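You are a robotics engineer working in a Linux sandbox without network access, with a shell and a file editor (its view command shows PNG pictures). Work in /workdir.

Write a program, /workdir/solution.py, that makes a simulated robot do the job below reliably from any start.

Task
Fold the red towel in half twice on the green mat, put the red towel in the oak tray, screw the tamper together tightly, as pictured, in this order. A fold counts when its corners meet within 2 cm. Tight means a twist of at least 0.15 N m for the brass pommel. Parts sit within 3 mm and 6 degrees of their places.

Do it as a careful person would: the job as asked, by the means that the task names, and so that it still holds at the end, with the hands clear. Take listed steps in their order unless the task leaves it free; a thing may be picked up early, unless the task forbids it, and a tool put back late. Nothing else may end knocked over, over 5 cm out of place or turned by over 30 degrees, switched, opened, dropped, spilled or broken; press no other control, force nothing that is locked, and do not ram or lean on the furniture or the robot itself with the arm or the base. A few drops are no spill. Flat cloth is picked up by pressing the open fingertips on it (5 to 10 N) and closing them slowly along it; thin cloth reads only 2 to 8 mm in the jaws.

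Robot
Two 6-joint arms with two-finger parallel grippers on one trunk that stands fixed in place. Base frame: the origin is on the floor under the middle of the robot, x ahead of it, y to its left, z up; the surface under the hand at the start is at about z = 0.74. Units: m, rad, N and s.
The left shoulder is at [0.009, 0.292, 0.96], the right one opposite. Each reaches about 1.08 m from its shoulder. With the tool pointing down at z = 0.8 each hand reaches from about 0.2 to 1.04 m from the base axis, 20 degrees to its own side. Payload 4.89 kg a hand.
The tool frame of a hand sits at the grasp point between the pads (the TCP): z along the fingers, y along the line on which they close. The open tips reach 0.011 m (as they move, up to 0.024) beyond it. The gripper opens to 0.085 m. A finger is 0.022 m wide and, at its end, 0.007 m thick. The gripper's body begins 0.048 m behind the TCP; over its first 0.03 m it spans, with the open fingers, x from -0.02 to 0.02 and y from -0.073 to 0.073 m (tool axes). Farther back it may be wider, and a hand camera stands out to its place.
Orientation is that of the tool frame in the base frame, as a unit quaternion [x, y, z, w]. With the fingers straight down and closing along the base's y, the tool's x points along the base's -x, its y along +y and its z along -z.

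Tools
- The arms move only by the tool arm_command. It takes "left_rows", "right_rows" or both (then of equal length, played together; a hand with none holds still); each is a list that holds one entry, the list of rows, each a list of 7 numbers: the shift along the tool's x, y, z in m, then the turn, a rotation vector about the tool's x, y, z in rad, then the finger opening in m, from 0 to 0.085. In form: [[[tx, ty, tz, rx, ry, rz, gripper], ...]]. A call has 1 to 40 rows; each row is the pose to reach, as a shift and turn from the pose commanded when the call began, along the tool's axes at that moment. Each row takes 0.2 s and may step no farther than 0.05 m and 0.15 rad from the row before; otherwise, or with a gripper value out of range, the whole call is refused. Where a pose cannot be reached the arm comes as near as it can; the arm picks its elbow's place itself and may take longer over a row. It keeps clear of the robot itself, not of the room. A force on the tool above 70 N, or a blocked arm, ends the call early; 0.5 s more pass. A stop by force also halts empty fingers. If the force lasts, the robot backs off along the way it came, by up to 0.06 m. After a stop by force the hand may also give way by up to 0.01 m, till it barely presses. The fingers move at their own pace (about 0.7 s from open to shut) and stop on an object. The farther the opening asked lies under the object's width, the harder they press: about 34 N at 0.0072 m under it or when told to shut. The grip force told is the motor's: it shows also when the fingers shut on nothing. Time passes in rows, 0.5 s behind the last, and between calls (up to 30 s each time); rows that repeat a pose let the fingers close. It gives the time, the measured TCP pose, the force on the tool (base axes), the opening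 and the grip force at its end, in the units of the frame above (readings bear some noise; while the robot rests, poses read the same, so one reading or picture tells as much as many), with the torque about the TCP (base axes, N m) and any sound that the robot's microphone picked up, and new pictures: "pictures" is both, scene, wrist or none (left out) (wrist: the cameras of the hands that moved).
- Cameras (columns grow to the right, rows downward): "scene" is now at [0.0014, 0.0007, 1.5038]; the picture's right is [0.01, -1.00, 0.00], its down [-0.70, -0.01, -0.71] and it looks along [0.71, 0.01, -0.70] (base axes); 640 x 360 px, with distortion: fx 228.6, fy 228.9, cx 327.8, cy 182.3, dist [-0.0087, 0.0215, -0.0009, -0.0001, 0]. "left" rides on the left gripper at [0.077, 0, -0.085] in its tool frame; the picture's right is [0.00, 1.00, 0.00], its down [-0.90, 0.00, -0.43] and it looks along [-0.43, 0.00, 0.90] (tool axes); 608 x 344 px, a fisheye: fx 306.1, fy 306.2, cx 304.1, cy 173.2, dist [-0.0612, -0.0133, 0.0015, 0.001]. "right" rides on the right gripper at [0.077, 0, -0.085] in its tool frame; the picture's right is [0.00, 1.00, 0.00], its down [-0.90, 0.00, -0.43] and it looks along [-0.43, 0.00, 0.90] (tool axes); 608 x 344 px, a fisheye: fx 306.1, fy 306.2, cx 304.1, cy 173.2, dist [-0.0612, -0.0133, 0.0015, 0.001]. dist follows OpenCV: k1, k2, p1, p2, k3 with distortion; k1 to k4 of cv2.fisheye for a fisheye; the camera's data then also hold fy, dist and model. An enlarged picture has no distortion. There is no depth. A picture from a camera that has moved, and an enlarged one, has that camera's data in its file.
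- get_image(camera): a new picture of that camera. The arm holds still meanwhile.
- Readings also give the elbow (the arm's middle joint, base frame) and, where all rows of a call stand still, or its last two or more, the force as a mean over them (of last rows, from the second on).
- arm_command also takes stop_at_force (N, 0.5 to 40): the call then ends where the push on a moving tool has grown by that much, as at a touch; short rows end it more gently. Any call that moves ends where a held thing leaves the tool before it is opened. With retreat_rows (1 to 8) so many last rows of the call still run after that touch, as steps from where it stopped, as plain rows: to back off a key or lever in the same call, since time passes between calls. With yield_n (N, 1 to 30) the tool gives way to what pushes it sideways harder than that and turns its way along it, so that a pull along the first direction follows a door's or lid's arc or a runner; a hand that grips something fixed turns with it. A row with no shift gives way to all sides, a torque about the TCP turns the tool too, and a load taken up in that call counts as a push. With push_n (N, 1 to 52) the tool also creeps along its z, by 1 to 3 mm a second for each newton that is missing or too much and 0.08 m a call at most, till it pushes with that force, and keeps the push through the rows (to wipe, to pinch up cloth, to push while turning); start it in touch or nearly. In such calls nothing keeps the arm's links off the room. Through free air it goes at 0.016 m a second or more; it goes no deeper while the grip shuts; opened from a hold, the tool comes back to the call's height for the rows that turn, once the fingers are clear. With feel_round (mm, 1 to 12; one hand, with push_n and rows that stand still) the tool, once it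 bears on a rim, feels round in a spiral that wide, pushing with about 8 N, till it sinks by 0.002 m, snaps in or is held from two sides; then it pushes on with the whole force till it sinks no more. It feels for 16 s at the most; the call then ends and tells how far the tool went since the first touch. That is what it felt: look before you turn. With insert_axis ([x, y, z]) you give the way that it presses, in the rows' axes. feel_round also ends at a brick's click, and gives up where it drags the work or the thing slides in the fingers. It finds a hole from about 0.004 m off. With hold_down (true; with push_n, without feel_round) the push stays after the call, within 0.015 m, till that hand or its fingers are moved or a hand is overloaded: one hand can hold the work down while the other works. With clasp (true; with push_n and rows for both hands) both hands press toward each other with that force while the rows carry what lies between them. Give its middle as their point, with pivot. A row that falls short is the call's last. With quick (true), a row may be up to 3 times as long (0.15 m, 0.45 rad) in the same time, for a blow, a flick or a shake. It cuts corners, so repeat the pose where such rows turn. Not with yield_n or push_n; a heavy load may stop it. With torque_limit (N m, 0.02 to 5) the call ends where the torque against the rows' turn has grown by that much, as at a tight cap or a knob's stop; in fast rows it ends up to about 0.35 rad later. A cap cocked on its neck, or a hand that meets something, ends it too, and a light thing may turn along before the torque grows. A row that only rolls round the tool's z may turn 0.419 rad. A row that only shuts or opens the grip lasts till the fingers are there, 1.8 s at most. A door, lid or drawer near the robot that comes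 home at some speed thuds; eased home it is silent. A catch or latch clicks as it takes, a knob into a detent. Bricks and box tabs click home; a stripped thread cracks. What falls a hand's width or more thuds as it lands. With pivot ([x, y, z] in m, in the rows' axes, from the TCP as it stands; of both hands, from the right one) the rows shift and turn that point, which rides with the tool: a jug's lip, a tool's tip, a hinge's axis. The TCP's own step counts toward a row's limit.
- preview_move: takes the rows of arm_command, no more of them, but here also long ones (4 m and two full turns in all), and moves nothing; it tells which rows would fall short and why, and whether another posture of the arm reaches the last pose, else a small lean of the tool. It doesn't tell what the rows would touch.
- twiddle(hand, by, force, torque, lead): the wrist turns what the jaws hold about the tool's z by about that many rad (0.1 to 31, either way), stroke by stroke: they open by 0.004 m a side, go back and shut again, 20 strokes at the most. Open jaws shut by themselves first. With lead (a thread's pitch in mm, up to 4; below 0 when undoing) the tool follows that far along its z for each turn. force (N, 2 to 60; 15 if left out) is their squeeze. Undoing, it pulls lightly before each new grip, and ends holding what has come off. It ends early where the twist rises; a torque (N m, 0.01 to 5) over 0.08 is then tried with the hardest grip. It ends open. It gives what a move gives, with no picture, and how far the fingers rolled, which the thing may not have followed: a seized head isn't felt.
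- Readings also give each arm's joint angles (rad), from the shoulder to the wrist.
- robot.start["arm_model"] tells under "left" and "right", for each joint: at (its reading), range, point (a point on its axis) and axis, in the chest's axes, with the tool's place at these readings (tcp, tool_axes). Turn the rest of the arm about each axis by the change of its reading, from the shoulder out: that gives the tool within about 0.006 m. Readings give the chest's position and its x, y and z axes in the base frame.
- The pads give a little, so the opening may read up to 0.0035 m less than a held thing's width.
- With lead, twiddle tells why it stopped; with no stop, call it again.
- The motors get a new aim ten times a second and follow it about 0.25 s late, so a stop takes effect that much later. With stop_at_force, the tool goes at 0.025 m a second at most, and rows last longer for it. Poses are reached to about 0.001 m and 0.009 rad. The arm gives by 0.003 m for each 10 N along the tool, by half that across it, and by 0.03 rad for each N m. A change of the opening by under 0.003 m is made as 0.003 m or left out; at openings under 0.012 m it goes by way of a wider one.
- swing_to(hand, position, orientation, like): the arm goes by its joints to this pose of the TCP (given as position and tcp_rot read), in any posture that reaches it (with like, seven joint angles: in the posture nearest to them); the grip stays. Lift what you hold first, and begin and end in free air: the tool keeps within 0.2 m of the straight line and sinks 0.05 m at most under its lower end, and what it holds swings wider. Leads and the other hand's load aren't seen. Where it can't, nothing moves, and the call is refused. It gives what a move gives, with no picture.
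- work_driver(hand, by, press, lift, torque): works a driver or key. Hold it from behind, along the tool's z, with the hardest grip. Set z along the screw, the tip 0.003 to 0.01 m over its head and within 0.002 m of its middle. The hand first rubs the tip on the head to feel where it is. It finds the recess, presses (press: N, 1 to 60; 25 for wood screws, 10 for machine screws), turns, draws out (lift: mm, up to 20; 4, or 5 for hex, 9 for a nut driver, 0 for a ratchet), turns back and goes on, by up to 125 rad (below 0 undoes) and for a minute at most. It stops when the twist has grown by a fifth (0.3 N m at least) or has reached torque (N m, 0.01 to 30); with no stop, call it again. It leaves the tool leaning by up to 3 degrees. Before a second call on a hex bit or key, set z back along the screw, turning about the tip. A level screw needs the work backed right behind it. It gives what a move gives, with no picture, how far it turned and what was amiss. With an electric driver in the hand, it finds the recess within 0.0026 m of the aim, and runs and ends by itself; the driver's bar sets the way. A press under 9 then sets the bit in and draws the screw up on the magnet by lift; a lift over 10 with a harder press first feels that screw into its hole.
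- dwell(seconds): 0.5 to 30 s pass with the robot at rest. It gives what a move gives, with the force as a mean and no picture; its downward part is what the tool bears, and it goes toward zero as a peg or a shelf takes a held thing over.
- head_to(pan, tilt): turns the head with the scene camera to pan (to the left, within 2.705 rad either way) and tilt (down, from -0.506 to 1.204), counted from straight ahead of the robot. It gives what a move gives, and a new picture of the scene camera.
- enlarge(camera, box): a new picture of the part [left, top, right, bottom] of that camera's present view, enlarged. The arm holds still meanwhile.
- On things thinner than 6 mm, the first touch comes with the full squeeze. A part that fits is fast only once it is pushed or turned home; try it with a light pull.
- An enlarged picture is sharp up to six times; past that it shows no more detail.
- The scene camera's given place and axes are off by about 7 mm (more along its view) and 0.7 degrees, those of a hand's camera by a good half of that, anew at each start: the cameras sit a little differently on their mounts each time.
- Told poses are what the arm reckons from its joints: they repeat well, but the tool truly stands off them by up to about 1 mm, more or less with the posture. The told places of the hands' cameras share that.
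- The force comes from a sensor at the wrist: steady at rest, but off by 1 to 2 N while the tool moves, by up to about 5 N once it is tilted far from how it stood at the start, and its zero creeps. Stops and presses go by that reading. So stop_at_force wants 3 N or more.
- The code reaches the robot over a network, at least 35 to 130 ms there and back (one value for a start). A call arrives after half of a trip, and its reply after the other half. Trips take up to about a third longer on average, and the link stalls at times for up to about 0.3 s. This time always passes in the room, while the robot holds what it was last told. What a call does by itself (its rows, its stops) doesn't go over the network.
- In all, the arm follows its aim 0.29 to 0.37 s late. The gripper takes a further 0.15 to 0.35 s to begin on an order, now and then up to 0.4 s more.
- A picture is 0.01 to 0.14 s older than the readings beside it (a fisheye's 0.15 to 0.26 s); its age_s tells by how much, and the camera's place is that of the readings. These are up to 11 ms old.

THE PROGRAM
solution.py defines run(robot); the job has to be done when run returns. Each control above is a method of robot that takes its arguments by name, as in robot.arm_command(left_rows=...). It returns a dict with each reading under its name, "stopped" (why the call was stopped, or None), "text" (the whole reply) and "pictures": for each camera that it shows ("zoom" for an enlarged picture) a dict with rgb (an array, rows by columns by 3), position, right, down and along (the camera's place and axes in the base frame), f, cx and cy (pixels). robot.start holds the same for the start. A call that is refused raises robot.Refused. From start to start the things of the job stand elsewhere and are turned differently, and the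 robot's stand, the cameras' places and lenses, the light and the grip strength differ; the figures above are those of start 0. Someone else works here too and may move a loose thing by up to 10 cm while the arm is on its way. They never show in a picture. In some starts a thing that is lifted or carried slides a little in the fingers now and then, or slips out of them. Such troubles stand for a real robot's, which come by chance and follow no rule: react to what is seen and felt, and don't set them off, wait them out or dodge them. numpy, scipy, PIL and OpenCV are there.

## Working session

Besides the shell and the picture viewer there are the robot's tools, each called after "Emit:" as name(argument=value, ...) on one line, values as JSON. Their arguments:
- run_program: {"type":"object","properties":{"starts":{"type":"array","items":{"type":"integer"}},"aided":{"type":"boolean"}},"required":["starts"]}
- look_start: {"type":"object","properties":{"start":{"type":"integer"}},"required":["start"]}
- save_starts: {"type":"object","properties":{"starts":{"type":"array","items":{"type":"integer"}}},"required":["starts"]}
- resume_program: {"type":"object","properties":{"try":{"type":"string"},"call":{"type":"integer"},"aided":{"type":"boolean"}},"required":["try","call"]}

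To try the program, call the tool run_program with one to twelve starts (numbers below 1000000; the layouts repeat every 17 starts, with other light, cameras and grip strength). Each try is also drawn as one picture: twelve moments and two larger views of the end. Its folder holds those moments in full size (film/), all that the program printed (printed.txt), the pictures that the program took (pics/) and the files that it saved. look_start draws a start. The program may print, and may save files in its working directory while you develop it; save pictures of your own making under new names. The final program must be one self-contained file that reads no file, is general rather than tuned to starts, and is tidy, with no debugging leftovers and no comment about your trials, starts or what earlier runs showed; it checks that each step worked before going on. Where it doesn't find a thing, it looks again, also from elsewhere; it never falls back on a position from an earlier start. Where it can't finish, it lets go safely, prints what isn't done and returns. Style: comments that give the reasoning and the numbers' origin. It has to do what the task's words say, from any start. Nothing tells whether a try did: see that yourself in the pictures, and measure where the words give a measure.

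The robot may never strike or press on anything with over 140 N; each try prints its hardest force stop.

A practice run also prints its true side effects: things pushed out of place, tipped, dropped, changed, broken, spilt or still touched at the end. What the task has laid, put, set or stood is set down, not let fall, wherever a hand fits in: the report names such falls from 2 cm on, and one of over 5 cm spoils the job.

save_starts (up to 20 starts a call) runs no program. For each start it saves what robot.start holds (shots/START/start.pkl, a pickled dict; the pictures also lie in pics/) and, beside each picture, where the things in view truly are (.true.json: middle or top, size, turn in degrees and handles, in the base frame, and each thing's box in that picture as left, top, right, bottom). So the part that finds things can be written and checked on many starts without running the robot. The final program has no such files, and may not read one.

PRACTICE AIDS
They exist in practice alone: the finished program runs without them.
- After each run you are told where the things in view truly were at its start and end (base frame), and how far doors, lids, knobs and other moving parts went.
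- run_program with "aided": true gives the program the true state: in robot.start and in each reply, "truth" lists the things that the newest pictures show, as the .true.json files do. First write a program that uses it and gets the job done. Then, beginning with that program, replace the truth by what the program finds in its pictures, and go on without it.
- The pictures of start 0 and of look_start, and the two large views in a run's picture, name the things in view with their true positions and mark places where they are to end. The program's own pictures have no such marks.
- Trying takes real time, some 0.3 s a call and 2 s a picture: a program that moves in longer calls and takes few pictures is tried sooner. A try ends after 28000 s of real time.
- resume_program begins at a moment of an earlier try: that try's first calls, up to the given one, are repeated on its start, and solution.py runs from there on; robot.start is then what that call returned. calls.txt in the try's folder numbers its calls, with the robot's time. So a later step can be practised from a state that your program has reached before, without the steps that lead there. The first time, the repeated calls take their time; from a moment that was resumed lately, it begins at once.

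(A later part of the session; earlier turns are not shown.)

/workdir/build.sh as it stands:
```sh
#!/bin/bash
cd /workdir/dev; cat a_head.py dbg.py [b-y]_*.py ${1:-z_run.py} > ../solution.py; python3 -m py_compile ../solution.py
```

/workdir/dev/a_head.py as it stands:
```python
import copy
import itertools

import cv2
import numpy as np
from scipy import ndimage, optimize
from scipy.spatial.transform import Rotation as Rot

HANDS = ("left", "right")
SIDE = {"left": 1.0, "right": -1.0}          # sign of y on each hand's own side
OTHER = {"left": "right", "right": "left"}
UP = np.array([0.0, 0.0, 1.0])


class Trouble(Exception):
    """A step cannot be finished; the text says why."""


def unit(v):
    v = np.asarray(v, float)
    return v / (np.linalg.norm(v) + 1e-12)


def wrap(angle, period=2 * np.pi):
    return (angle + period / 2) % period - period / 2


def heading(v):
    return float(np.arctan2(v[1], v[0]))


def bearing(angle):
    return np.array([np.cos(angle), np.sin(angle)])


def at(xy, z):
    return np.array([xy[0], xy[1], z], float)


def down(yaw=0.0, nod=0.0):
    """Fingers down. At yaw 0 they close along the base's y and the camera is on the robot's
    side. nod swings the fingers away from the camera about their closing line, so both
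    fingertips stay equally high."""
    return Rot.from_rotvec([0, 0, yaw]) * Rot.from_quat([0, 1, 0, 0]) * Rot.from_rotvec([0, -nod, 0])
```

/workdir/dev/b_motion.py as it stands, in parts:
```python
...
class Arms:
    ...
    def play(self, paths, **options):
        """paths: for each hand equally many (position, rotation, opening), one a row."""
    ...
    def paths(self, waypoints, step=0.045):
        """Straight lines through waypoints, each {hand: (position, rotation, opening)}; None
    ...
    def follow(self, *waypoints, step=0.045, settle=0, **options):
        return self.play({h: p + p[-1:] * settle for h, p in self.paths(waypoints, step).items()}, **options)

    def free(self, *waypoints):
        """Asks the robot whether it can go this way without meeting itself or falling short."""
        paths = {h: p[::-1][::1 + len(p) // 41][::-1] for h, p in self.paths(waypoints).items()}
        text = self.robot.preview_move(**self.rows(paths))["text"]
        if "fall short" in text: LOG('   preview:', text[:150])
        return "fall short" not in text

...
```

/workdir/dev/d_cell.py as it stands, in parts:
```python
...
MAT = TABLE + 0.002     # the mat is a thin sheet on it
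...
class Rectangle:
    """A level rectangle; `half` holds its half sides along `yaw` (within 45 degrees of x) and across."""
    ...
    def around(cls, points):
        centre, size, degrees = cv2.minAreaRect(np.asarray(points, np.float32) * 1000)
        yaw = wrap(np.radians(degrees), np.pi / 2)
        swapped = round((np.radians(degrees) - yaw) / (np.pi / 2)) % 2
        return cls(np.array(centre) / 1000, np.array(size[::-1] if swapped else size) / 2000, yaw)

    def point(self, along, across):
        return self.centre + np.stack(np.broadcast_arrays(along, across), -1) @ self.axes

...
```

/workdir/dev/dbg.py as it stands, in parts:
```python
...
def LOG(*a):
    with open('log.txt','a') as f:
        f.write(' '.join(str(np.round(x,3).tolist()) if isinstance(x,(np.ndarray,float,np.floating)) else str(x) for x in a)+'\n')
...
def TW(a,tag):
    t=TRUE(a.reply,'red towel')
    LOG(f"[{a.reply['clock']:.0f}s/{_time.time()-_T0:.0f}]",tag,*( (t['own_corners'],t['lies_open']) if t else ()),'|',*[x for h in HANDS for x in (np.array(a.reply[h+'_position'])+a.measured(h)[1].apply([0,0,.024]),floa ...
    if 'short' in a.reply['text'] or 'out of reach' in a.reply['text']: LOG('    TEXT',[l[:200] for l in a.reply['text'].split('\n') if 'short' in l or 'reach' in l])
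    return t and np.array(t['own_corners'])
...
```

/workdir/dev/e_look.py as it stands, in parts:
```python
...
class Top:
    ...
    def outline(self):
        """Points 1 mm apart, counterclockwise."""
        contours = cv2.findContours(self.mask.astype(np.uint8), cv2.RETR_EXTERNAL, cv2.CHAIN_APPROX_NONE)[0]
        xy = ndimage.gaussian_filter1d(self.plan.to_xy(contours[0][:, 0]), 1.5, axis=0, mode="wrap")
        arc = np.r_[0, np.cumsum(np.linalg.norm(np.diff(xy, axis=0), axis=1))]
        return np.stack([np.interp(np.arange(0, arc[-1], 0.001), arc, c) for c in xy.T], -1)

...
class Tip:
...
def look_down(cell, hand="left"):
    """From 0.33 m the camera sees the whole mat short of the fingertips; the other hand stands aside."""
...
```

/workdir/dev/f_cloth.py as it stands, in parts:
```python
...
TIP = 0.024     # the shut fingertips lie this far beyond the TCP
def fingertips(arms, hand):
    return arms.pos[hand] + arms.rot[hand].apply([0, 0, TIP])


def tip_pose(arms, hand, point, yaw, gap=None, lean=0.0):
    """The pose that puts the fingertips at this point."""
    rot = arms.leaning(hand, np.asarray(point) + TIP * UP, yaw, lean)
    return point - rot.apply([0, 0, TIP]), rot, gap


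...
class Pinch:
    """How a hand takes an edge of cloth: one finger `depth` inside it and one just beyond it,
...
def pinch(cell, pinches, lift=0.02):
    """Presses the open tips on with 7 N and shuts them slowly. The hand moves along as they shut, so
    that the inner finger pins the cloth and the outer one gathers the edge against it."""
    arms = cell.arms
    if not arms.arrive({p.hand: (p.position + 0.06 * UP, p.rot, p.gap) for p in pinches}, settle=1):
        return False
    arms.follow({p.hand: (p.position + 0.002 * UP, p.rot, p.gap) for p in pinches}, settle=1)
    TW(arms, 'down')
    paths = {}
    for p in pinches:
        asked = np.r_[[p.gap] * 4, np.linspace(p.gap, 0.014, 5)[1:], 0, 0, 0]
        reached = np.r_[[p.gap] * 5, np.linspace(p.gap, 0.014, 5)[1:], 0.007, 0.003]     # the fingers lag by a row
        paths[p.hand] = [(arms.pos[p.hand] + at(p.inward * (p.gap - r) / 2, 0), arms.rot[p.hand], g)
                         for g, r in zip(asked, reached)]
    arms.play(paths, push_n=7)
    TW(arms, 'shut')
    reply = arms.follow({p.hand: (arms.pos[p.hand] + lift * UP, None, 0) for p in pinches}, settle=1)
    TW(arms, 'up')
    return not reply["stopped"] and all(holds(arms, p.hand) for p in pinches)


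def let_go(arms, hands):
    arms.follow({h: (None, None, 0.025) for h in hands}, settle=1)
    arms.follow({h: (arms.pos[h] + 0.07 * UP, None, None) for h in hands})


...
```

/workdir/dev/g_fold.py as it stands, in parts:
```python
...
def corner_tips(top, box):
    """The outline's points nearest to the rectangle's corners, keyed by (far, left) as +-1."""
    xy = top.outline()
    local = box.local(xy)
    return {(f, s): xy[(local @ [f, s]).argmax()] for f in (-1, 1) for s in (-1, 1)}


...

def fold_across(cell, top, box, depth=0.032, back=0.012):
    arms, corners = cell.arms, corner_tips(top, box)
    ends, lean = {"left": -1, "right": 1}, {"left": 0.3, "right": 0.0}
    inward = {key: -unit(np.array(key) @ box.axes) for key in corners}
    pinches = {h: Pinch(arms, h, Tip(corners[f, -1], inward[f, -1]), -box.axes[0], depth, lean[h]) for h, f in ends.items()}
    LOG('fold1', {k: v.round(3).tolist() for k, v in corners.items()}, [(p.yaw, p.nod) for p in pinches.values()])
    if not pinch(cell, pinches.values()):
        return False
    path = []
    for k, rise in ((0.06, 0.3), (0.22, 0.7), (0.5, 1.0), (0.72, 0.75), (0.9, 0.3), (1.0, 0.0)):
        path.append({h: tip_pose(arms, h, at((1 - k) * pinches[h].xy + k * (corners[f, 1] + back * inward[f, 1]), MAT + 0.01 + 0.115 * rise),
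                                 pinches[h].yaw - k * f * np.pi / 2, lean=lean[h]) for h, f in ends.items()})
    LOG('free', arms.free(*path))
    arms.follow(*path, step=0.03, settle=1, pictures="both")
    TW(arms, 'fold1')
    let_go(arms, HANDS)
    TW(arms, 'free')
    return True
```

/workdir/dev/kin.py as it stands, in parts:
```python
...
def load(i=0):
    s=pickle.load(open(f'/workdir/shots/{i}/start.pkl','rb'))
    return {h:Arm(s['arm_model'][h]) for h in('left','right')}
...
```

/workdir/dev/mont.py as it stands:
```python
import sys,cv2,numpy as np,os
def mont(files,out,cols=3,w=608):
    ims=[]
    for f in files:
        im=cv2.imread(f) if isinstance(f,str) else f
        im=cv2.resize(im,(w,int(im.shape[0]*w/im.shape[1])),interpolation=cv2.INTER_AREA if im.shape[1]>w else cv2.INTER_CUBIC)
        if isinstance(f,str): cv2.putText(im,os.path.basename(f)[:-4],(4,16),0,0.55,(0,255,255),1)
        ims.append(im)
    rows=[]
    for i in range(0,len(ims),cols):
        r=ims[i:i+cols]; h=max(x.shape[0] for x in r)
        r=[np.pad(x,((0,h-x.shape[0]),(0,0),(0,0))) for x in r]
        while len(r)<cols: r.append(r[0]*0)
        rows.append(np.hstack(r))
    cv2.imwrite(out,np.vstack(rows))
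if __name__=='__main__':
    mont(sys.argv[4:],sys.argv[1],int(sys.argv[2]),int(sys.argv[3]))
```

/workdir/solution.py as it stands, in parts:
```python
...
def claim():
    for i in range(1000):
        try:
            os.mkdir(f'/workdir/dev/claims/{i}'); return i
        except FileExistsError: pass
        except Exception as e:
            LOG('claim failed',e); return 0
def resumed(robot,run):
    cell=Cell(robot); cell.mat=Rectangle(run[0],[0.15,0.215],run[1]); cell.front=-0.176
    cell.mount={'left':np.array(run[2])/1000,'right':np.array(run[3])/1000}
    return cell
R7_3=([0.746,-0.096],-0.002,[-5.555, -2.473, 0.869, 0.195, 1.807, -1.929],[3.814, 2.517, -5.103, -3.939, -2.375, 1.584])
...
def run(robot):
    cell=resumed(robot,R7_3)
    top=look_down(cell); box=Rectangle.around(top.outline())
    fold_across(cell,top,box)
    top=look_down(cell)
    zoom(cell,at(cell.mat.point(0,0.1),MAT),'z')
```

```bash
cd /workdir; python3 - <<'E'
import json,glob,numpy as np
for s in range(17):
    T={}
    for f in glob.glob(f'shots/{s}/**/*.true.json',recursive=True):
        d=json.load(open(f))
        for t in (d if isinstance(d,list) else d.get('things',d)): T[t['name']]=t
    m=np.array(T['green mat']['top'])
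    def r(n):
        if n not in T: return '      -       '
        p=np.array(T[n].get('middle',T[n].get('top')))-m; return f'({p[0]:+.3f},{p[1]:+.3f})'
    print(f'{s:2d}',m[:2],'disc',r('tamping disc'),'collar',r('blue levelling collar'),'grip',r('walnut tamper grip'),'pommel',r('brass pommel'),'tray',r('oak tray'),'towel',r('red towel'))
E
```

```text
Traceback (most recent call last):
  File "<stdin>", line 11, in <module>
  File "<stdin>", line 10, in r
TypeError: unsupported operand type(s) for -: 'NoneType' and 'float'
```

```bash
cd /workdir; cat > dev/truth.py <<'E'
import json,glob,numpy as np
def truth(s):
    T={}
    for f in glob.glob(f'/workdir/shots/{s}/**/*.true.json',recursive=True):
        d=json.load(open(f))
        for t in (d if isinstance(d,list) else d.get('things',d)):
            if t.get('middle') or t.get('top'): T[t['name']]=t
    return T
if __name__=='__main__':
  for s in range(17):
    T=truth(s)
    m=np.array(T['green mat']['top'])
    def r(n):
        if n not in T: return '      -       '
        p=np.array(T[n].get('middle') or T[n].get('top'))-m; return f'({p[0]:+.3f},{p[1]:+.3f})'
    print(f'{s:2d}',m[:2],'disc',r('tamping disc'),'collar',r('blue levelling collar'),'grip',r('walnut tamper grip'),'pommel',r('brass pommel'),'tray',r('oak tray'),'towel',r('red towel'))
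E
python3 dev/truth.py
```

```text
 0 [ 0.795 -0.045] disc       -        collar       -        grip       -        pommel       -        tray       -        towel       -       
 1 [0.845 0.005] disc       -        collar       -        grip       -        pommel       -        tray       -        towel       -       
 2 [0.845 0.005] disc       -        collar       -        grip       -        pommel       -        tray       -        towel       -       
 3 [ 0.745 -0.095] disc       -        collar       -        grip       -        pommel       -        tray       -        towel       -       
 4 [ 0.795 -0.045] disc       -        collar       -        grip       -        pommel       -        tray       -        towel       -       
 5 [0.745 0.005] disc       -        collar       -        grip       -        pommel       -        tray       -        towel       -       
 6 [0.845 0.005] disc       -        collar       -        grip       -        pommel       -        tray       -        towel       -       
 7 [0.745 0.005] disc       -        collar       -        grip       -        pommel       -        tray       -        towel       -       
 8 [0.745 0.005] disc       -        collar       -        grip       -        pommel       -        tray       -        towel       -       
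 9 [0.745 0.005] disc       -        collar       -        grip       -        pommel       -        tray       -        towel       -       
10 [0.845 0.005] disc       -        collar       -        grip       -        pommel       -        tray       -        towel       -       
11 [ 0.795 -0.045] disc       -        collar       -        grip       -        pommel       -        tray       -        towel       -       
12 [ 0.745 -0.045] disc       -        collar       -        grip       -        pommel       -        tray       -        towel       -       
13 [ 0.745 -0.095] disc       -        collar       -        grip       -        pommel       -        tray       -        towel       -       
14 [0.745 0.005] disc       -        collar       -        grip       -        pommel       -        tray       -        towel       -       
15 [0.745 0.005] disc       -        collar       -        grip       -        pommel       -        tray       -        towel       -       
16 [ 0.745 -0.095] disc       -        collar       -        grip       -        pommel       -        tray       -        towel       -       
```

```bash
cd /workdir; ls shots/0 shots/0/pics; head -c 1500 shots/0/pics/000_scene.true.json
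```

```text
shots/0:
pics
start.pkl

shots/0/pics:
000_left.json
000_left.png
000_left.true.json
000_right.json
000_right.png
000_right.true.json
000_scene.json
000_scene.png
000_scene.true.json
{"time_s": 0.0, "things": [{"name": "red towel", "centre": [0.752, -0.069, 0.759], "corners": [[0.753, 0.078, 0.752], [0.709, 0.045, 0.743], [0.736, -0.168, 0.756], [0.823, -0.126, 0.743]], "top_z": 0.799, "own_corners": [[0.696, -0.089, 0.743], [0.788, -0.161, 0.748], [0.823, -0.126, 0.743], [0.709, 0.045, 0.743]], "lies_open": 0.23, "box": [312, 173, 367, 196]}, {"name": "green mat", "top": [0.795, -0.045, 0.742], "size": [0.424, 0.294], "yaw": -90.0}, {"name": "towel tray", "top": [0.775, 0.306, 0.746], "size": [0.16, 0.216], "yaw": -90.0}, {"name": "tamping disc", "centre": [0.908, -0.333, 0.777], "size": [0.049, 0.049, 0.074], "yaw": -94.0, "tilt": 0, "foot_top_z": [0.74, 0.814], "box": [388, 154, 399, 169]}, {"name": "blue levelling collar", "centre": [0.813, -0.302, 0.745], "size": [0.058, 0.055, 0.01], "yaw": 6.0, "tilt": 0, "foot_top_z": [0.74, 0.75], "box": [385, 173, 397, 183]}, {"name": "walnut tamper grip", "centre": [0.654, -0.443, 0.758], "size": [0.034, 0.032, 0.036], "yaw": -44.0, "tilt": 0, "foot_top_z": [0.74, 0.776], "box": [428, 195, 437, 206]}, {"name": "brass pommel", "centre": [0.731, -0.312, 0.749], "size": [0.034, 0.033, 0.018], "yaw": -172.0, "tilt": 0, "foot_top_z": [0.74, 0.758], "box": [393, 186, 401, 194]}, {"name": "new seal", "centre": [0.725, -0.453, 0.745], "size": [0.044, 0.044, 0.01], "yaw": -90.0, "tilt": 0, "foot_top_z": [0.74, 0.75], "box": [423, 187, 434, 195]}, {"name": "cracked seal", "centre": [0.81, -0.453, 0.745], "size": [0.044, 
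```

```bash
cd /workdir; sed -i "s/'middle'/'centre'/g" dev/truth.py; python3 dev/truth.py
```

```text
 0 [ 0.795 -0.045] disc (+0.113,-0.288) collar (+0.018,-0.257) grip (-0.141,-0.398) pommel (-0.064,-0.267) tray (-0.020,+0.351) towel (-0.043,-0.024)
 1 [0.845 0.005] disc (-0.031,-0.326) collar (+0.067,-0.234) grip (+0.090,-0.335) pommel (-0.125,-0.241) tray (-0.003,+0.331) towel (-0.015,-0.018)
 2 [0.845 0.005] disc (+0.110,-0.308) collar (+0.032,-0.257) grip (-0.125,-0.265) pommel (-0.061,-0.317) tray (-0.031,+0.342) towel (+0.017,+0.056)
 3 [ 0.745 -0.095] disc (+0.312,-0.235) collar (-0.090,-0.262) grip (+0.082,-0.379) pommel (+0.013,-0.267) tray (-0.022,+0.334) towel (+0.038,+0.007)
 4 [ 0.795 -0.045] disc (+0.149,-0.298) collar (+0.046,-0.244) grip (-0.067,-0.250) pommel (-0.067,-0.310) tray       -        towel (+0.019,+0.079)
 5 [0.745 0.005] disc (+0.163,-0.189) collar (+0.038,-0.271) grip (+0.115,-0.339) pommel (-0.131,-0.309) tray (+0.010,+0.337) towel (+0.027,-0.007)
 6 [0.845 0.005] disc (+0.198,-0.289) collar (+0.036,-0.301) grip (-0.115,-0.265) pommel (-0.082,-0.338) tray       -        towel (+0.037,+0.055)
 7 [0.745 0.005] disc (-0.088,-0.240) collar (+0.253,-0.170) grip (+0.096,-0.300) pommel (-0.148,-0.348) tray (-0.038,+0.324) towel (+0.001,+0.002)
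 8 [0.745 0.005] disc (+0.172,-0.289) collar (+0.007,-0.322) grip (+0.091,-0.271) pommel (-0.066,-0.240) tray (-0.032,+0.323) towel (+0.018,+0.002)
 9 [0.745 0.005] disc (+0.195,-0.203) collar (+0.028,-0.308) grip (-0.094,-0.275) pommel (+0.301,-0.184) tray (+0.054,+0.337) towel (+0.021,-0.004)
10 [0.845 0.005] disc (+0.131,-0.306) collar (+0.030,-0.309) grip (-0.062,-0.332) pommel (-0.095,-0.267) tray (-0.017,+0.319) towel (+0.058,-0.002)
11 [ 0.795 -0.045] disc (+0.099,-0.311) collar (+0.157,-0.084) grip (-0.009,-0.265) pommel (-0.112,-0.288) tray (+0.061,+0.332) towel (-0.019,+0.015)
12 [ 0.745 -0.045] disc (-0.123,-0.310) collar (+0.259,-0.207) grip (+0.133,-0.295) pommel (+0.002,-0.278) tray (-0.020,+0.349) towel (+0.039,+0.006)
13 [ 0.745 -0.095] disc (+0.166,-0.258) collar (-0.037,-0.281) grip (+0.092,-0.293) pommel (-0.139,-0.342) tray (-0.030,+0.331) towel (+0.023,+0.001)
14 [0.745 0.005] disc (+0.164,-0.274) collar (+0.020,-0.281) grip (-0.057,-0.277) pommel (+0.114,-0.347) tray (-0.020,+0.330) towel (-0.014,-0.003)
15 [0.745 0.005] disc (-0.034,-0.325) collar (+0.063,-0.284) grip (+0.195,-0.077) pommel (+0.151,-0.262) tray (+0.001,+0.328) towel (+0.053,+0.023)
16 [ 0.745 -0.095] disc (+0.096,-0.235) collar (+0.198,-0.301) grip (-0.089,-0.226) pommel (+0.000,-0.286) tray (+0.019,+0.336) towel (+0.009,-0.034)
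```

```bash
cd /workdir/dev; python3 - <<'E'
s=open('g_fold.py').read()
a=s.index('def fold_across')
s=s[:a]+'''def fold_across(cell, top, box, depth=0.032, back=0.012):
    arms, corners = cell.arms, corner_tips(top, box)
    ends, lean = {"left": 1, "right": -1}, {"left": 0.0, "right": 0.3}
    inward = {key: -unit(np.array(key) @ box.axes) for key in corners}
    pinches = {h: Pinch(arms, h, Tip(corners[f, 1], inward[f, 1]), -box.axes[0], depth) for h, f in ends.items()}
    LOG('fold1', {k: v.round(3).tolist() for k, v in corners.items()}, [(p.yaw, p.nod) for p in pinches.values()])
    if not pinch(cell, pinches.values()):
        return False
    path = []
    for k, rise in ((0.06, 0.3), (0.22, 0.7), (0.5, 1.0), (0.72, 0.75), (0.9, 0.3), (1.0, 0.0)):
        path.append({h: tip_pose(arms, h, at((1 - k) * pinches[h].xy + k * (corners[f, -1] + back * inward[f, -1]), MAT + 0.01 + 0.115 * rise),
                                 pinches[h].yaw + k * f * np.pi / 2, lean=lean[h]) for h, f in ends.items()})
    LOG('free', arms.free(*path))
    arms.follow(*path, step=0.03, settle=1, pictures="both")
    TW(arms, 'fold1')
    let_go(arms, HANDS)
    TW(arms, 'free')
    return True
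'''
open('g_fold.py','w').write(s)
E
cat x_common.txt exp4.txt > zz.txt; cd ..; ./build.sh zz.txt
```

```text
(no output)
```

Emit:
resume_program(try="runs/007_start3", call=28, aided=true)

```text
start 3: the program ran to its end; ended at 92 s after 17 calls; force stops 0; side effects: none; picture: runs/020_start3/film.png
truly, at the start (base frame, m): red towel middle [0.783, -0.088, 0.763], its own corners [[0.728, -0.098, 0.743], [0.813, -0.185, 0.749], [0.817, -0.104, 0.795], [0.804, 0.027, 0.743]], 25% lying open; green mat top [0.745, -0.095, 0.742], turned -90.0 degrees; towel tray top [0.723, 0.239, 0.746], turned -91.0 degrees; tamping disc middle [1.057, -0.33, 0.777], turned -48.0 degrees; blue levelling collar middle [0.655, -0.357, 0.745], turned 100.0 degrees; walnut tamper grip middle [0.827, -0.474, 0.758], turned -178.0 degrees; brass pommel middle [0.758, -0.362, 0.749], turned -57.0 degrees; new seal middle [0.675, -0.503, 0.745], turned -90.0 degrees; brass crown disc middle [0.655, -0.581, 0.745], turned -90.0 degrees; knurled nut middle [0.655, -0.653, 0.748], turned -90.0 degrees; cracked seal middle [0.76, -0.503, 0.745], turned -90.0 degrees; oak tray middle [0.723, 0.239, 0.754], turned -91.0 degrees; yellow tray middle [0.72, -0.76, 0.751], turned -90.0 degrees
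truly, at the end (base frame, m): red towel middle [0.751, -0.205, 0.745], its own corners [[0.856, -0.239, 0.769], [0.864, -0.247, 0.749], [0.636, -0.273, 0.743], [0.641, -0.242, 0.747]], 45% lying open; green mat top [0.745, -0.095, 0.742], turned -90.0 degrees; towel tray top [0.723, 0.239, 0.746], turned -91.0 degrees; tamping disc middle [1.057, -0.33, 0.777], turned -48.0 degrees; blue levelling collar middle [0.655, -0.357, 0.745], turned 100.0 degrees; walnut tamper grip middle [0.827, -0.474, 0.758], turned -178.0 degrees; brass pommel middle [0.758, -0.362, 0.749], turned -57.0 degrees; new seal middle [0.675, -0.503, 0.745], turned -90.0 degrees; cracked seal middle [0.76, -0.503, 0.745], turned -90.0 degrees; brass crown disc middle [0.655, -0.581, 0.745], turned -90.0 degrees; knurled nut middle [0.655, -0.653, 0.748], turned -90.0 degrees; leaflet middle [1.039, -0.028, 0.873], turned -91.0 degrees; yellow tray middle [0.72, -0.76, 0.751], turned -90.0 degrees; leaflet middle [1.009, -0.67, 0.873], turned -90.0 degrees
```

```bash
cd /workdir/runs/020_start3; cut -c1-360 log.txt; ls . pics; tail -12 calls.txt
```

```text
[68s/8] look [[0.857, 0.084, 0.757], [0.862, -0.245, 0.754], [0.636, -0.275, 0.743], [0.617, 0.081, 0.743]] 0.97 | [0.702, -0.075, 1.048] 84.8 [0.685, -0.386, 0.939] 39.9  
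fold1 {(-1, -1): [0.639, -0.276], (-1, 1): [0.619, 0.08], (1, -1): [0.869, -0.259], (1, 1): [0.865, 0.089]} [(np.float64(-0.7383030432235149), np.float64(0.0)), (np.float64(0.8324932835713816), np.float64(0.0))]
[74s/17] down [[0.857, 0.084, 0.757], [0.862, -0.245, 0.754], [0.636, -0.275, 0.743], [0.617, 0.081, 0.743]] 0.97 | [0.857, 0.082, 0.744] 40.5 [0.627, 0.072, 0.743] 39.6  
[78s/30] shut [[0.843, 0.07, 0.758], [0.862, -0.245, 0.754], [0.636, -0.273, 0.743], [0.635, 0.064, 0.742]] 0.97 | [0.845, 0.069, 0.743] 1.5 [0.641, 0.061, 0.744] 2.0  
[80s/36] up [[0.842, 0.069, 0.774], [0.862, -0.245, 0.754], [0.636, -0.273, 0.743], [0.634, 0.062, 0.753]] 0.96 | [0.844, 0.068, 0.76] 1.5 [0.641, 0.059, 0.76] 2.0  
free True
[84s/60] fold1 [[0.847, -0.248, 0.764], [0.861, -0.248, 0.744], [0.636, -0.273, 0.743], [0.654, -0.26, 0.754]] 0.45 | [0.856, -0.253, 0.752] 1.5 [0.648, -0.267, 0.755] 2.0  
[89s/78] free [[0.856, -0.239, 0.769], [0.864, -0.247, 0.749], [0.636, -0.273, 0.743], [0.641, -0.242, 0.747]] 0.45 | [0.859, -0.251, 0.821] 24.8 [0.646, -0.266, 0.823] 25.2  
[92s/85] look [[0.856, -0.239, 0.769], [0.864, -0.247, 0.749], [0.636, -0.273, 0.743], [0.641, -0.242, 0.747]] 0.45 | [0.697, -0.078, 1.047] 84.8 [0.685, -0.386, 0.938] 39.9  
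.:
calls.txt
d001_top.jpg
d002_top.jpg
d003_z.jpg
film
film.png
k001.png
k001.txt
k002.png
k002.txt
log.txt
pics
printed.txt
solution.py

pics:
042_left.json
042_left.png
051_left.json
051_left.png
051_right.json
051_right.png
051_scene.json
051_scene.png
057_left.json
057_left.png
058_scene.json
058_scene.png
059_zoom.json
059_zoom.png
34 74.3 s arm_command
35 78.3 s arm_command
36 79.6 s arm_command
37 79.8 s preview_move
38 84.3 s arm_command
39 87.3 s arm_command
40 89.3 s arm_command
41 89.4 s preview_move
42 91.9 s arm_command
43 91.9 s get_image
44 92.1 s get_image
45 92.2 s enlarge
```

```bash
cd /workdir; r=runs/020_start3; python3 dev/mont.py m.png 3 500 $r/k001.png $r/k002.png $r/d003_z.jpg $r/pics/051_left.png $r/pics/051_right.png $r/pics/057_left.png
```

```text
(no output)
```

View /workdir/m.png

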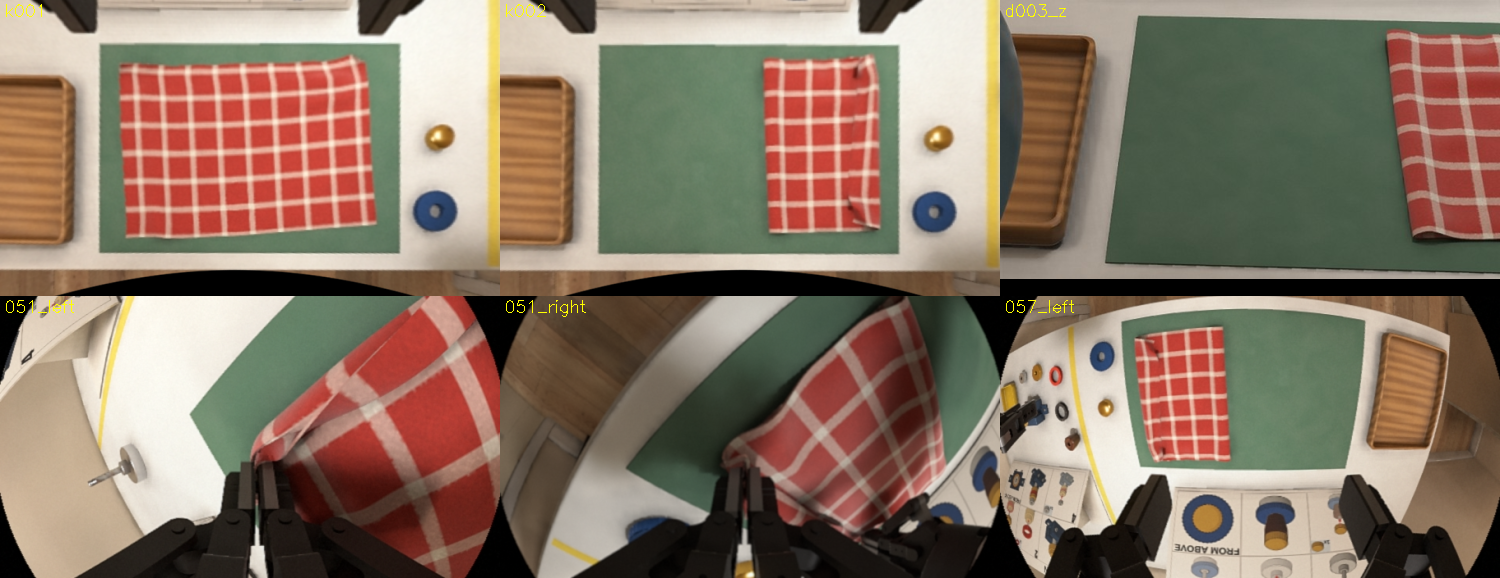

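```bash
cd /workdir/dev; python3 - <<'E'
s=open('g_fold.py').read()
a=s.index('def fold_across')
s=s[:a]+'''def fold_across(cell, top, box, depth=0.032, back=0.0, turn=0.0, roll=0.0):
    arms, corners = cell.arms, corner_tips(top, box)
    ends, lean = {"left": 1, "right": -1}, {"left": 0.0, "right": 0.3}
    inward = {key: -unit(np.array(key) @ box.axes) for key in corners}
    pinches = {h: Pinch(arms, h, Tip(corners[f, 1], inward[f, 1]), -box.axes[0], depth) for h, f in ends.items()}
    LOG('fold1', {k: v.round(3).tolist() for k, v in corners.items()}, [(p.yaw, p.nod) for p in pinches.values()])
    if not pinch(cell, pinches.values()):
        return False

    def hands(k, half, height):
        middle = box.point(0, 0.155 * (1 - k)) + k * ((corners[1, -1] + corners[-1, -1]) / 2 + back * box.axes[1] - box.centre)
        return {h: tip_pose(arms, h, at(middle + f * half * box.axes[0], MAT + height), box.yaw + f * turn * k, lean=lean[h]) for h, f in ends.items()}

    arms.follow(hands(0.06, 0.104, 0.06), step=0.03)
    TW(arms, 'raised')
    arms.follow(hands(0.06, 0.125, 0.06), step=0.005, stop_at_force=3)
    TW(arms, 'taut')
    half = np.linalg.norm(fingertips(arms, "left") - fingertips(arms, "right")) / 2 - 0.001
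    LOG('half', half)
    path = [hands(k, half, height) for k, height in ((0.22, 0.1), (0.5, 0.13), (0.72, 0.1), (0.9, 0.045), (1.0, 0.008))]
    LOG('free', arms.free(*path))
    arms.follow(*path, step=0.03, settle=1, pictures="both")
    TW(arms, 'fold1')
    let_go(arms, HANDS)
    TW(arms, 'free')
    return True
'''
open('g_fold.py','w').write(s)
E
sed -i 's/cell.mat.point(0,0.1)/cell.mat.point(0,-0.1)/' exp4.txt
cat x_common.txt exp4.txt > zz.txt; cd ..; ./build.sh zz.txt
```

```text
(no output)
```

Emit:
resume_program(try="runs/007_start3", call=28, aided=true)

```text
start 3: the program ran to its end; ended at 90 s after 19 calls; force stops 0; side effects: none; picture: runs/021_start3/film.png
truly, at the start (base frame, m): red towel middle [0.783, -0.088, 0.763], its own corners [[0.728, -0.098, 0.743], [0.813, -0.185, 0.749], [0.817, -0.104, 0.795], [0.804, 0.027, 0.743]], 25% lying open; green mat top [0.745, -0.095, 0.742], turned -90.0 degrees; towel tray top [0.723, 0.239, 0.746], turned -91.0 degrees; tamping disc middle [1.057, -0.33, 0.777], turned -48.0 degrees; blue levelling collar middle [0.655, -0.357, 0.745], turned 100.0 degrees; walnut tamper grip middle [0.827, -0.474, 0.758], turned -178.0 degrees; brass pommel middle [0.758, -0.362, 0.749], turned -57.0 degrees; new seal middle [0.675, -0.503, 0.745], turned -90.0 degrees; brass crown disc middle [0.655, -0.581, 0.745], turned -90.0 degrees; knurled nut middle [0.655, -0.653, 0.748], turned -90.0 degrees; cracked seal middle [0.76, -0.503, 0.745], turned -90.0 degrees; oak tray middle [0.723, 0.239, 0.754], turned -91.0 degrees; yellow tray middle [0.72, -0.76, 0.751], turned -90.0 degrees
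truly, at the end (base frame, m): red towel middle [0.753, -0.207, 0.745], its own corners [[0.863, -0.237, 0.768], [0.863, -0.24, 0.746], [0.636, -0.274, 0.743], [0.653, -0.256, 0.748]], 46% lying open; green mat top [0.745, -0.095, 0.742], turned -90.0 degrees; towel tray top [0.723, 0.239, 0.746], turned -91.0 degrees; tamping disc middle [1.057, -0.33, 0.777], turned -48.0 degrees; blue levelling collar middle [0.655, -0.357, 0.745], turned 100.0 degrees; walnut tamper grip middle [0.827, -0.474, 0.758], turned -178.0 degrees; brass pommel middle [0.758, -0.362, 0.749], turned -57.0 degrees; new seal middle [0.675, -0.503, 0.745], turned -90.0 degrees; cracked seal middle [0.76, -0.503, 0.745], turned -90.0 degrees; brass crown disc middle [0.655, -0.581, 0.745], turned -90.0 degrees; knurled nut middle [0.655, -0.653, 0.748], turned -90.0 degrees; leaflet middle [1.039, -0.028, 0.873], turned -91.0 degrees; yellow tray middle [0.72, -0.76, 0.751], turned -90.0 degrees; leaflet middle [1.009, -0.67, 0.873], turned -90.0 degrees
```

```bash
cd /workdir; r=runs/021_start3; cut -c1-360 $r/log.txt; ls $r/pics;  python3 dev/mont.py m.png 2 600 $r/k002.png $r/d003_z.jpg $(ls $r/pics/*_right.png | tail -1) $(ls $r/pics/*_left.png | tail -2 | head -1)
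```

```text
[68s/8] look [[0.857, 0.084, 0.757], [0.862, -0.245, 0.754], [0.636, -0.275, 0.743], [0.617, 0.081, 0.743]] 0.97 | [0.702, -0.075, 1.048] 84.8 [0.685, -0.386, 0.939] 39.9  
fold1 {(-1, -1): [0.639, -0.276], (-1, 1): [0.619, 0.08], (1, -1): [0.869, -0.259], (1, 1): [0.865, 0.089]} [(np.float64(-0.7383030432235149), np.float64(0.0)), (np.float64(0.8324932835713816), np.float64(0.0))]
[73s/18] down [[0.857, 0.084, 0.757], [0.862, -0.245, 0.754], [0.636, -0.275, 0.743], [0.617, 0.081, 0.743]] 0.97 | [0.856, 0.08, 0.744] 40.5 [0.628, 0.072, 0.743] 39.6  
[76s/29] shut [[0.843, 0.069, 0.759], [0.862, -0.244, 0.754], [0.636, -0.274, 0.743], [0.64, 0.061, 0.743]] 0.96 | [0.845, 0.068, 0.743] 1.5 [0.641, 0.061, 0.744] 2.4  
[77s/34] up [[0.842, 0.068, 0.775], [0.862, -0.244, 0.754], [0.636, -0.274, 0.743], [0.64, 0.059, 0.758]] 0.96 | [0.844, 0.066, 0.759] 1.5 [0.641, 0.058, 0.759] 2.4  
[79s/45] raised [[0.842, 0.047, 0.818], [0.862, -0.244, 0.754], [0.636, -0.274, 0.743], [0.639, 0.04, 0.802]] 0.9 | [0.845, 0.047, 0.802] 1.5 [0.639, 0.039, 0.803] 2.4  
[80s/51] taut [[0.844, 0.046, 0.817], [0.862, -0.244, 0.754], [0.636, -0.274, 0.743], [0.638, 0.039, 0.802]] 0.89 | [0.845, 0.046, 0.801] 1.5 [0.637, 0.038, 0.803] 2.4 STOP stopped in row 3 (left hand): the force on the tool changed by as much as was asked; the commanded pose now lies on the row's line, as far along as the tool got 
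half 0.103
free True
[84s/77] fold1 [[0.847, -0.255, 0.762], [0.861, -0.243, 0.746], [0.636, -0.274, 0.743], [0.65, -0.272, 0.752]] 0.47 | [0.857, -0.262, 0.751] 1.5 [0.65, -0.272, 0.752] 2.4  
[88s/92] free [[0.863, -0.237, 0.768], [0.863, -0.24, 0.746], [0.636, -0.274, 0.743], [0.653, -0.256, 0.748]] 0.46 | [0.858, -0.261, 0.819] 24.8 [0.648, -0.272, 0.82] 25.2  
[90s/97] look [[0.863, -0.237, 0.768], [0.863, -0.24, 0.746], [0.636, -0.274, 0.743], [0.653, -0.256, 0.748]] 0.46 | [0.702, -0.075, 1.051] 85.2 [0.686, -0.386, 0.938] 40.5  
042_left.json
042_left.png
053_left.json
053_left.png
053_right.json
053_right.png
053_scene.json
053_scene.png
059_left.json
059_left.png
060_scene.json
060_scene.png
061_zoom.json
061_zoom.png
```

View /workdir/m.png

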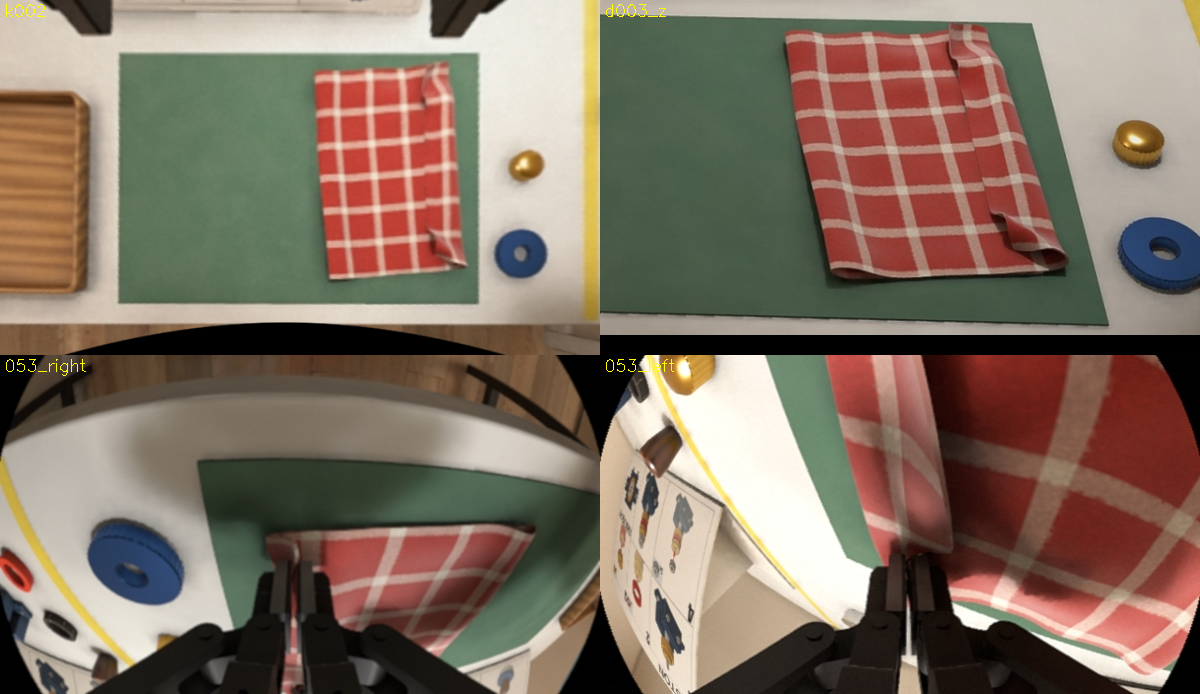

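```bash
cd /workdir/dev; python3 - <<'E'
s=open('f_cloth.py').read()
a=s.index("        asked = np.r_"); b=s.index("    arms.play(paths, push_n=7)")
s=s[:a]+'''        steps = np.linspace(p.gap, 0.014, 5)[1:]
        asked = np.r_[[p.gap] * 4, steps, 0, 0, 0]
        reached = np.r_[[p.gap] * 5, steps, 0.007, 0.003]     # the fingers lag by a row
        paths[p.hand] = [(arms.pos[p.hand] + at(p.inward * (p.gap - r) / 2, 0), arms.rot[p.hand], g)
                         for g, r in zip(asked, reached)]
'''+s[b:]
open('f_cloth.py','w').write(s)
E
cat > exp6.txt <<'E'

def run(robot):
    cell=resumed(robot,R7_3); arms=cell.arms
    v=claim()
    top=look_down(cell); box=Rectangle.around(top.outline()); corners=corner_tips(top,box)
    depths=[(0.008,0.012),(0.016,0.019),(0.022,0.025)][v%3]
    for rep in range(2):
        ps=[Pinch(arms,h,Tip(corners[-1,SIDE[h]],-unit(np.array([-1,SIDE[h]])@box.axes)),-box.axes[0],d) for h,d in zip(HANDS,depths)]
        LOG('DEPTHS',depths)
        ok=pinch(cell,ps,0.04)
        arms.follow({p.hand:(arms.pos[p.hand]+at(-p.inward*0.03,0),None,None) for p in ps},step=0.005,stop_at_force=3); TW(arms,'pulled')
        arms.follow({p.hand:(at(arms.pos[p.hand],MAT+TIP+0.004),None,None) for p in ps})
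        let_go(arms,HANDS)
        top=look_down(cell); box=Rectangle.around(top.outline()); corners=corner_tips(top,box)
E
rm -rf claims/*; cat x_common.txt exp6.txt > zz.txt; cd ..; ./build.sh zz.txt
```

```text
(no output)
```

Emit:
resume_program(try="runs/007_start3", call=28, aided=true)

```text
start 3: the program ran to its end; ended at 102 s after 27 calls; force stops 0; side effects: none; picture: runs/022_start3/film.png
truly, at the start (base frame, m): red towel middle [0.783, -0.088, 0.763], its own corners [[0.728, -0.098, 0.743], [0.813, -0.185, 0.749], [0.817, -0.104, 0.795], [0.804, 0.027, 0.743]], 25% lying open; green mat top [0.745, -0.095, 0.742], turned -90.0 degrees; towel tray top [0.723, 0.239, 0.746], turned -91.0 degrees; tamping disc middle [1.057, -0.33, 0.777], turned -48.0 degrees; blue levelling collar middle [0.655, -0.357, 0.745], turned 100.0 degrees; walnut tamper grip middle [0.827, -0.474, 0.758], turned -178.0 degrees; brass pommel middle [0.758, -0.362, 0.749], turned -57.0 degrees; new seal middle [0.675, -0.503, 0.745], turned -90.0 degrees; brass crown disc middle [0.655, -0.581, 0.745], turned -90.0 degrees; knurled nut middle [0.655, -0.653, 0.748], turned -90.0 degrees; cracked seal middle [0.76, -0.503, 0.745], turned -90.0 degrees; oak tray middle [0.723, 0.239, 0.754], turned -91.0 degrees; yellow tray middle [0.72, -0.76, 0.751], turned -90.0 degrees
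truly, at the end (base frame, m): red towel middle [0.745, -0.09, 0.743], its own corners [[0.856, 0.086, 0.755], [0.862, -0.245, 0.754], [0.639, -0.272, 0.743], [0.617, 0.08, 0.743]], 99% lying open; green mat top [0.745, -0.095, 0.742], turned -90.0 degrees; towel tray top [0.723, 0.239, 0.746], turned -91.0 degrees; tamping disc middle [1.057, -0.33, 0.777], turned -48.0 degrees; blue levelling collar middle [0.655, -0.357, 0.745], turned 100.0 degrees; walnut tamper grip middle [0.827, -0.474, 0.758], turned -178.0 degrees; brass pommel middle [0.758, -0.362, 0.749], turned -57.0 degrees; new seal middle [0.675, -0.503, 0.745], turned -90.0 degrees; cracked seal middle [0.76, -0.503, 0.745], turned -90.0 degrees; brass crown disc middle [0.655, -0.581, 0.745], turned -90.0 degrees; knurled nut middle [0.655, -0.653, 0.748], turned -90.0 degrees; leaflet middle [1.039, -0.028, 0.873], turned -91.0 degrees; yellow tray middle [0.72, -0.76, 0.751], turned -90.0 degrees; leaflet middle [1.009, -0.67, 0.873], turned -90.0 degrees
```

Emit:
resume_program(try="runs/007_start3", call=28, aided=true)

```text
start 3: the program ran to its end; ended at 101 s after 27 calls; force stops 0; side effects: none; picture: runs/023_start3/film.png
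truly, at the start (base frame, m): red towel middle [0.783, -0.088, 0.763], its own corners [[0.728, -0.098, 0.743], [0.813, -0.185, 0.749], [0.817, -0.104, 0.795], [0.804, 0.027, 0.743]], 25% lying open; green mat top [0.745, -0.095, 0.742], turned -90.0 degrees; towel tray top [0.723, 0.239, 0.746], turned -91.0 degrees; tamping disc middle [1.057, -0.33, 0.777], turned -48.0 degrees; blue levelling collar middle [0.655, -0.357, 0.745], turned 100.0 degrees; walnut tamper grip middle [0.827, -0.474, 0.758], turned -178.0 degrees; brass pommel middle [0.758, -0.362, 0.749], turned -57.0 degrees; new seal middle [0.675, -0.503, 0.745], turned -90.0 degrees; brass crown disc middle [0.655, -0.581, 0.745], turned -90.0 degrees; knurled nut middle [0.655, -0.653, 0.748], turned -90.0 degrees; cracked seal middle [0.76, -0.503, 0.745], turned -90.0 degrees; oak tray middle [0.723, 0.239, 0.754], turned -91.0 degrees; yellow tray middle [0.72, -0.76, 0.751], turned -90.0 degrees
truly, at the end (base frame, m): red towel middle [0.745, -0.09, 0.743], its own corners [[0.856, 0.087, 0.754], [0.861, -0.245, 0.754], [0.639, -0.271, 0.743], [0.617, 0.078, 0.743]], 98% lying open; green mat top [0.745, -0.095, 0.742], turned -90.0 degrees; towel tray top [0.723, 0.239, 0.746], turned -91.0 degrees; tamping disc middle [1.057, -0.33, 0.777], turned -48.0 degrees; blue levelling collar middle [0.655, -0.357, 0.745], turned 100.0 degrees; walnut tamper grip middle [0.827, -0.474, 0.758], turned -178.0 degrees; brass pommel middle [0.758, -0.362, 0.749], turned -57.0 degrees; new seal middle [0.675, -0.503, 0.745], turned -90.0 degrees; cracked seal middle [0.76, -0.503, 0.745], turned -90.0 degrees; brass crown disc middle [0.655, -0.581, 0.745], turned -90.0 degrees; knurled nut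 middle [0.655, -0.653, 0.748], turned -90.0 degrees; leaflet middle [1.039, -0.028, 0.873], turned -91.0 degrees; yellow tray middle [0.72, -0.76, 0.751], turned -90.0 degrees; leaflet middle [1.009, -0.67, 0.873], turned -90.0 degrees
```

Emit:
resume_program(try="runs/007_start3", call=28, aided=true)

```text
start 3: the program ran to its end; ended at 100 s after 27 calls; force stops 0; side effects: none; picture: runs/024_start3/film.png
truly, at the start (base frame, m): red towel middle [0.783, -0.088, 0.763], its own corners [[0.728, -0.098, 0.743], [0.813, -0.185, 0.749], [0.817, -0.104, 0.795], [0.804, 0.027, 0.743]], 25% lying open; green mat top [0.745, -0.095, 0.742], turned -90.0 degrees; towel tray top [0.723, 0.239, 0.746], turned -91.0 degrees; tamping disc middle [1.057, -0.33, 0.777], turned -48.0 degrees; blue levelling collar middle [0.655, -0.357, 0.745], turned 100.0 degrees; walnut tamper grip middle [0.827, -0.474, 0.758], turned -178.0 degrees; brass pommel middle [0.758, -0.362, 0.749], turned -57.0 degrees; new seal middle [0.675, -0.503, 0.745], turned -90.0 degrees; brass crown disc middle [0.655, -0.581, 0.745], turned -90.0 degrees; knurled nut middle [0.655, -0.653, 0.748], turned -90.0 degrees; cracked seal middle [0.76, -0.503, 0.745], turned -90.0 degrees; oak tray middle [0.723, 0.239, 0.754], turned -91.0 degrees; yellow tray middle [0.72, -0.76, 0.751], turned -90.0 degrees
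truly, at the end (base frame, m): red towel middle [0.719, -0.073, 0.743], its own corners [[0.828, 0.108, 0.744], [0.835, -0.231, 0.754], [0.607, -0.252, 0.743], [0.598, 0.086, 0.743]], 98% lying open; green mat top [0.745, -0.095, 0.742], turned -90.0 degrees; towel tray top [0.723, 0.239, 0.746], turned -91.0 degrees; tamping disc middle [1.057, -0.33, 0.777], turned -48.0 degrees; blue levelling collar middle [0.655, -0.357, 0.745], turned 100.0 degrees; walnut tamper grip middle [0.827, -0.474, 0.758], turned -178.0 degrees; brass pommel middle [0.758, -0.362, 0.749], turned -57.0 degrees; new seal middle [0.675, -0.503, 0.745], turned -90.0 degrees; cracked seal middle [0.76, -0.503, 0.745], turned -90.0 degrees; brass crown disc middle [0.655, -0.581, 0.745], turned -90.0 degrees; knurled nut middle [0.655, -0.653, 0.748], turned -90.0 degrees; leaflet middle [1.039, -0.028, 0.873], turned -91.0 degrees; yellow tray middle [0.72, -0.76, 0.751], turned -90.0 degrees; leaflet middle [1.009, -0.67, 0.873], turned -90.0 degrees
```

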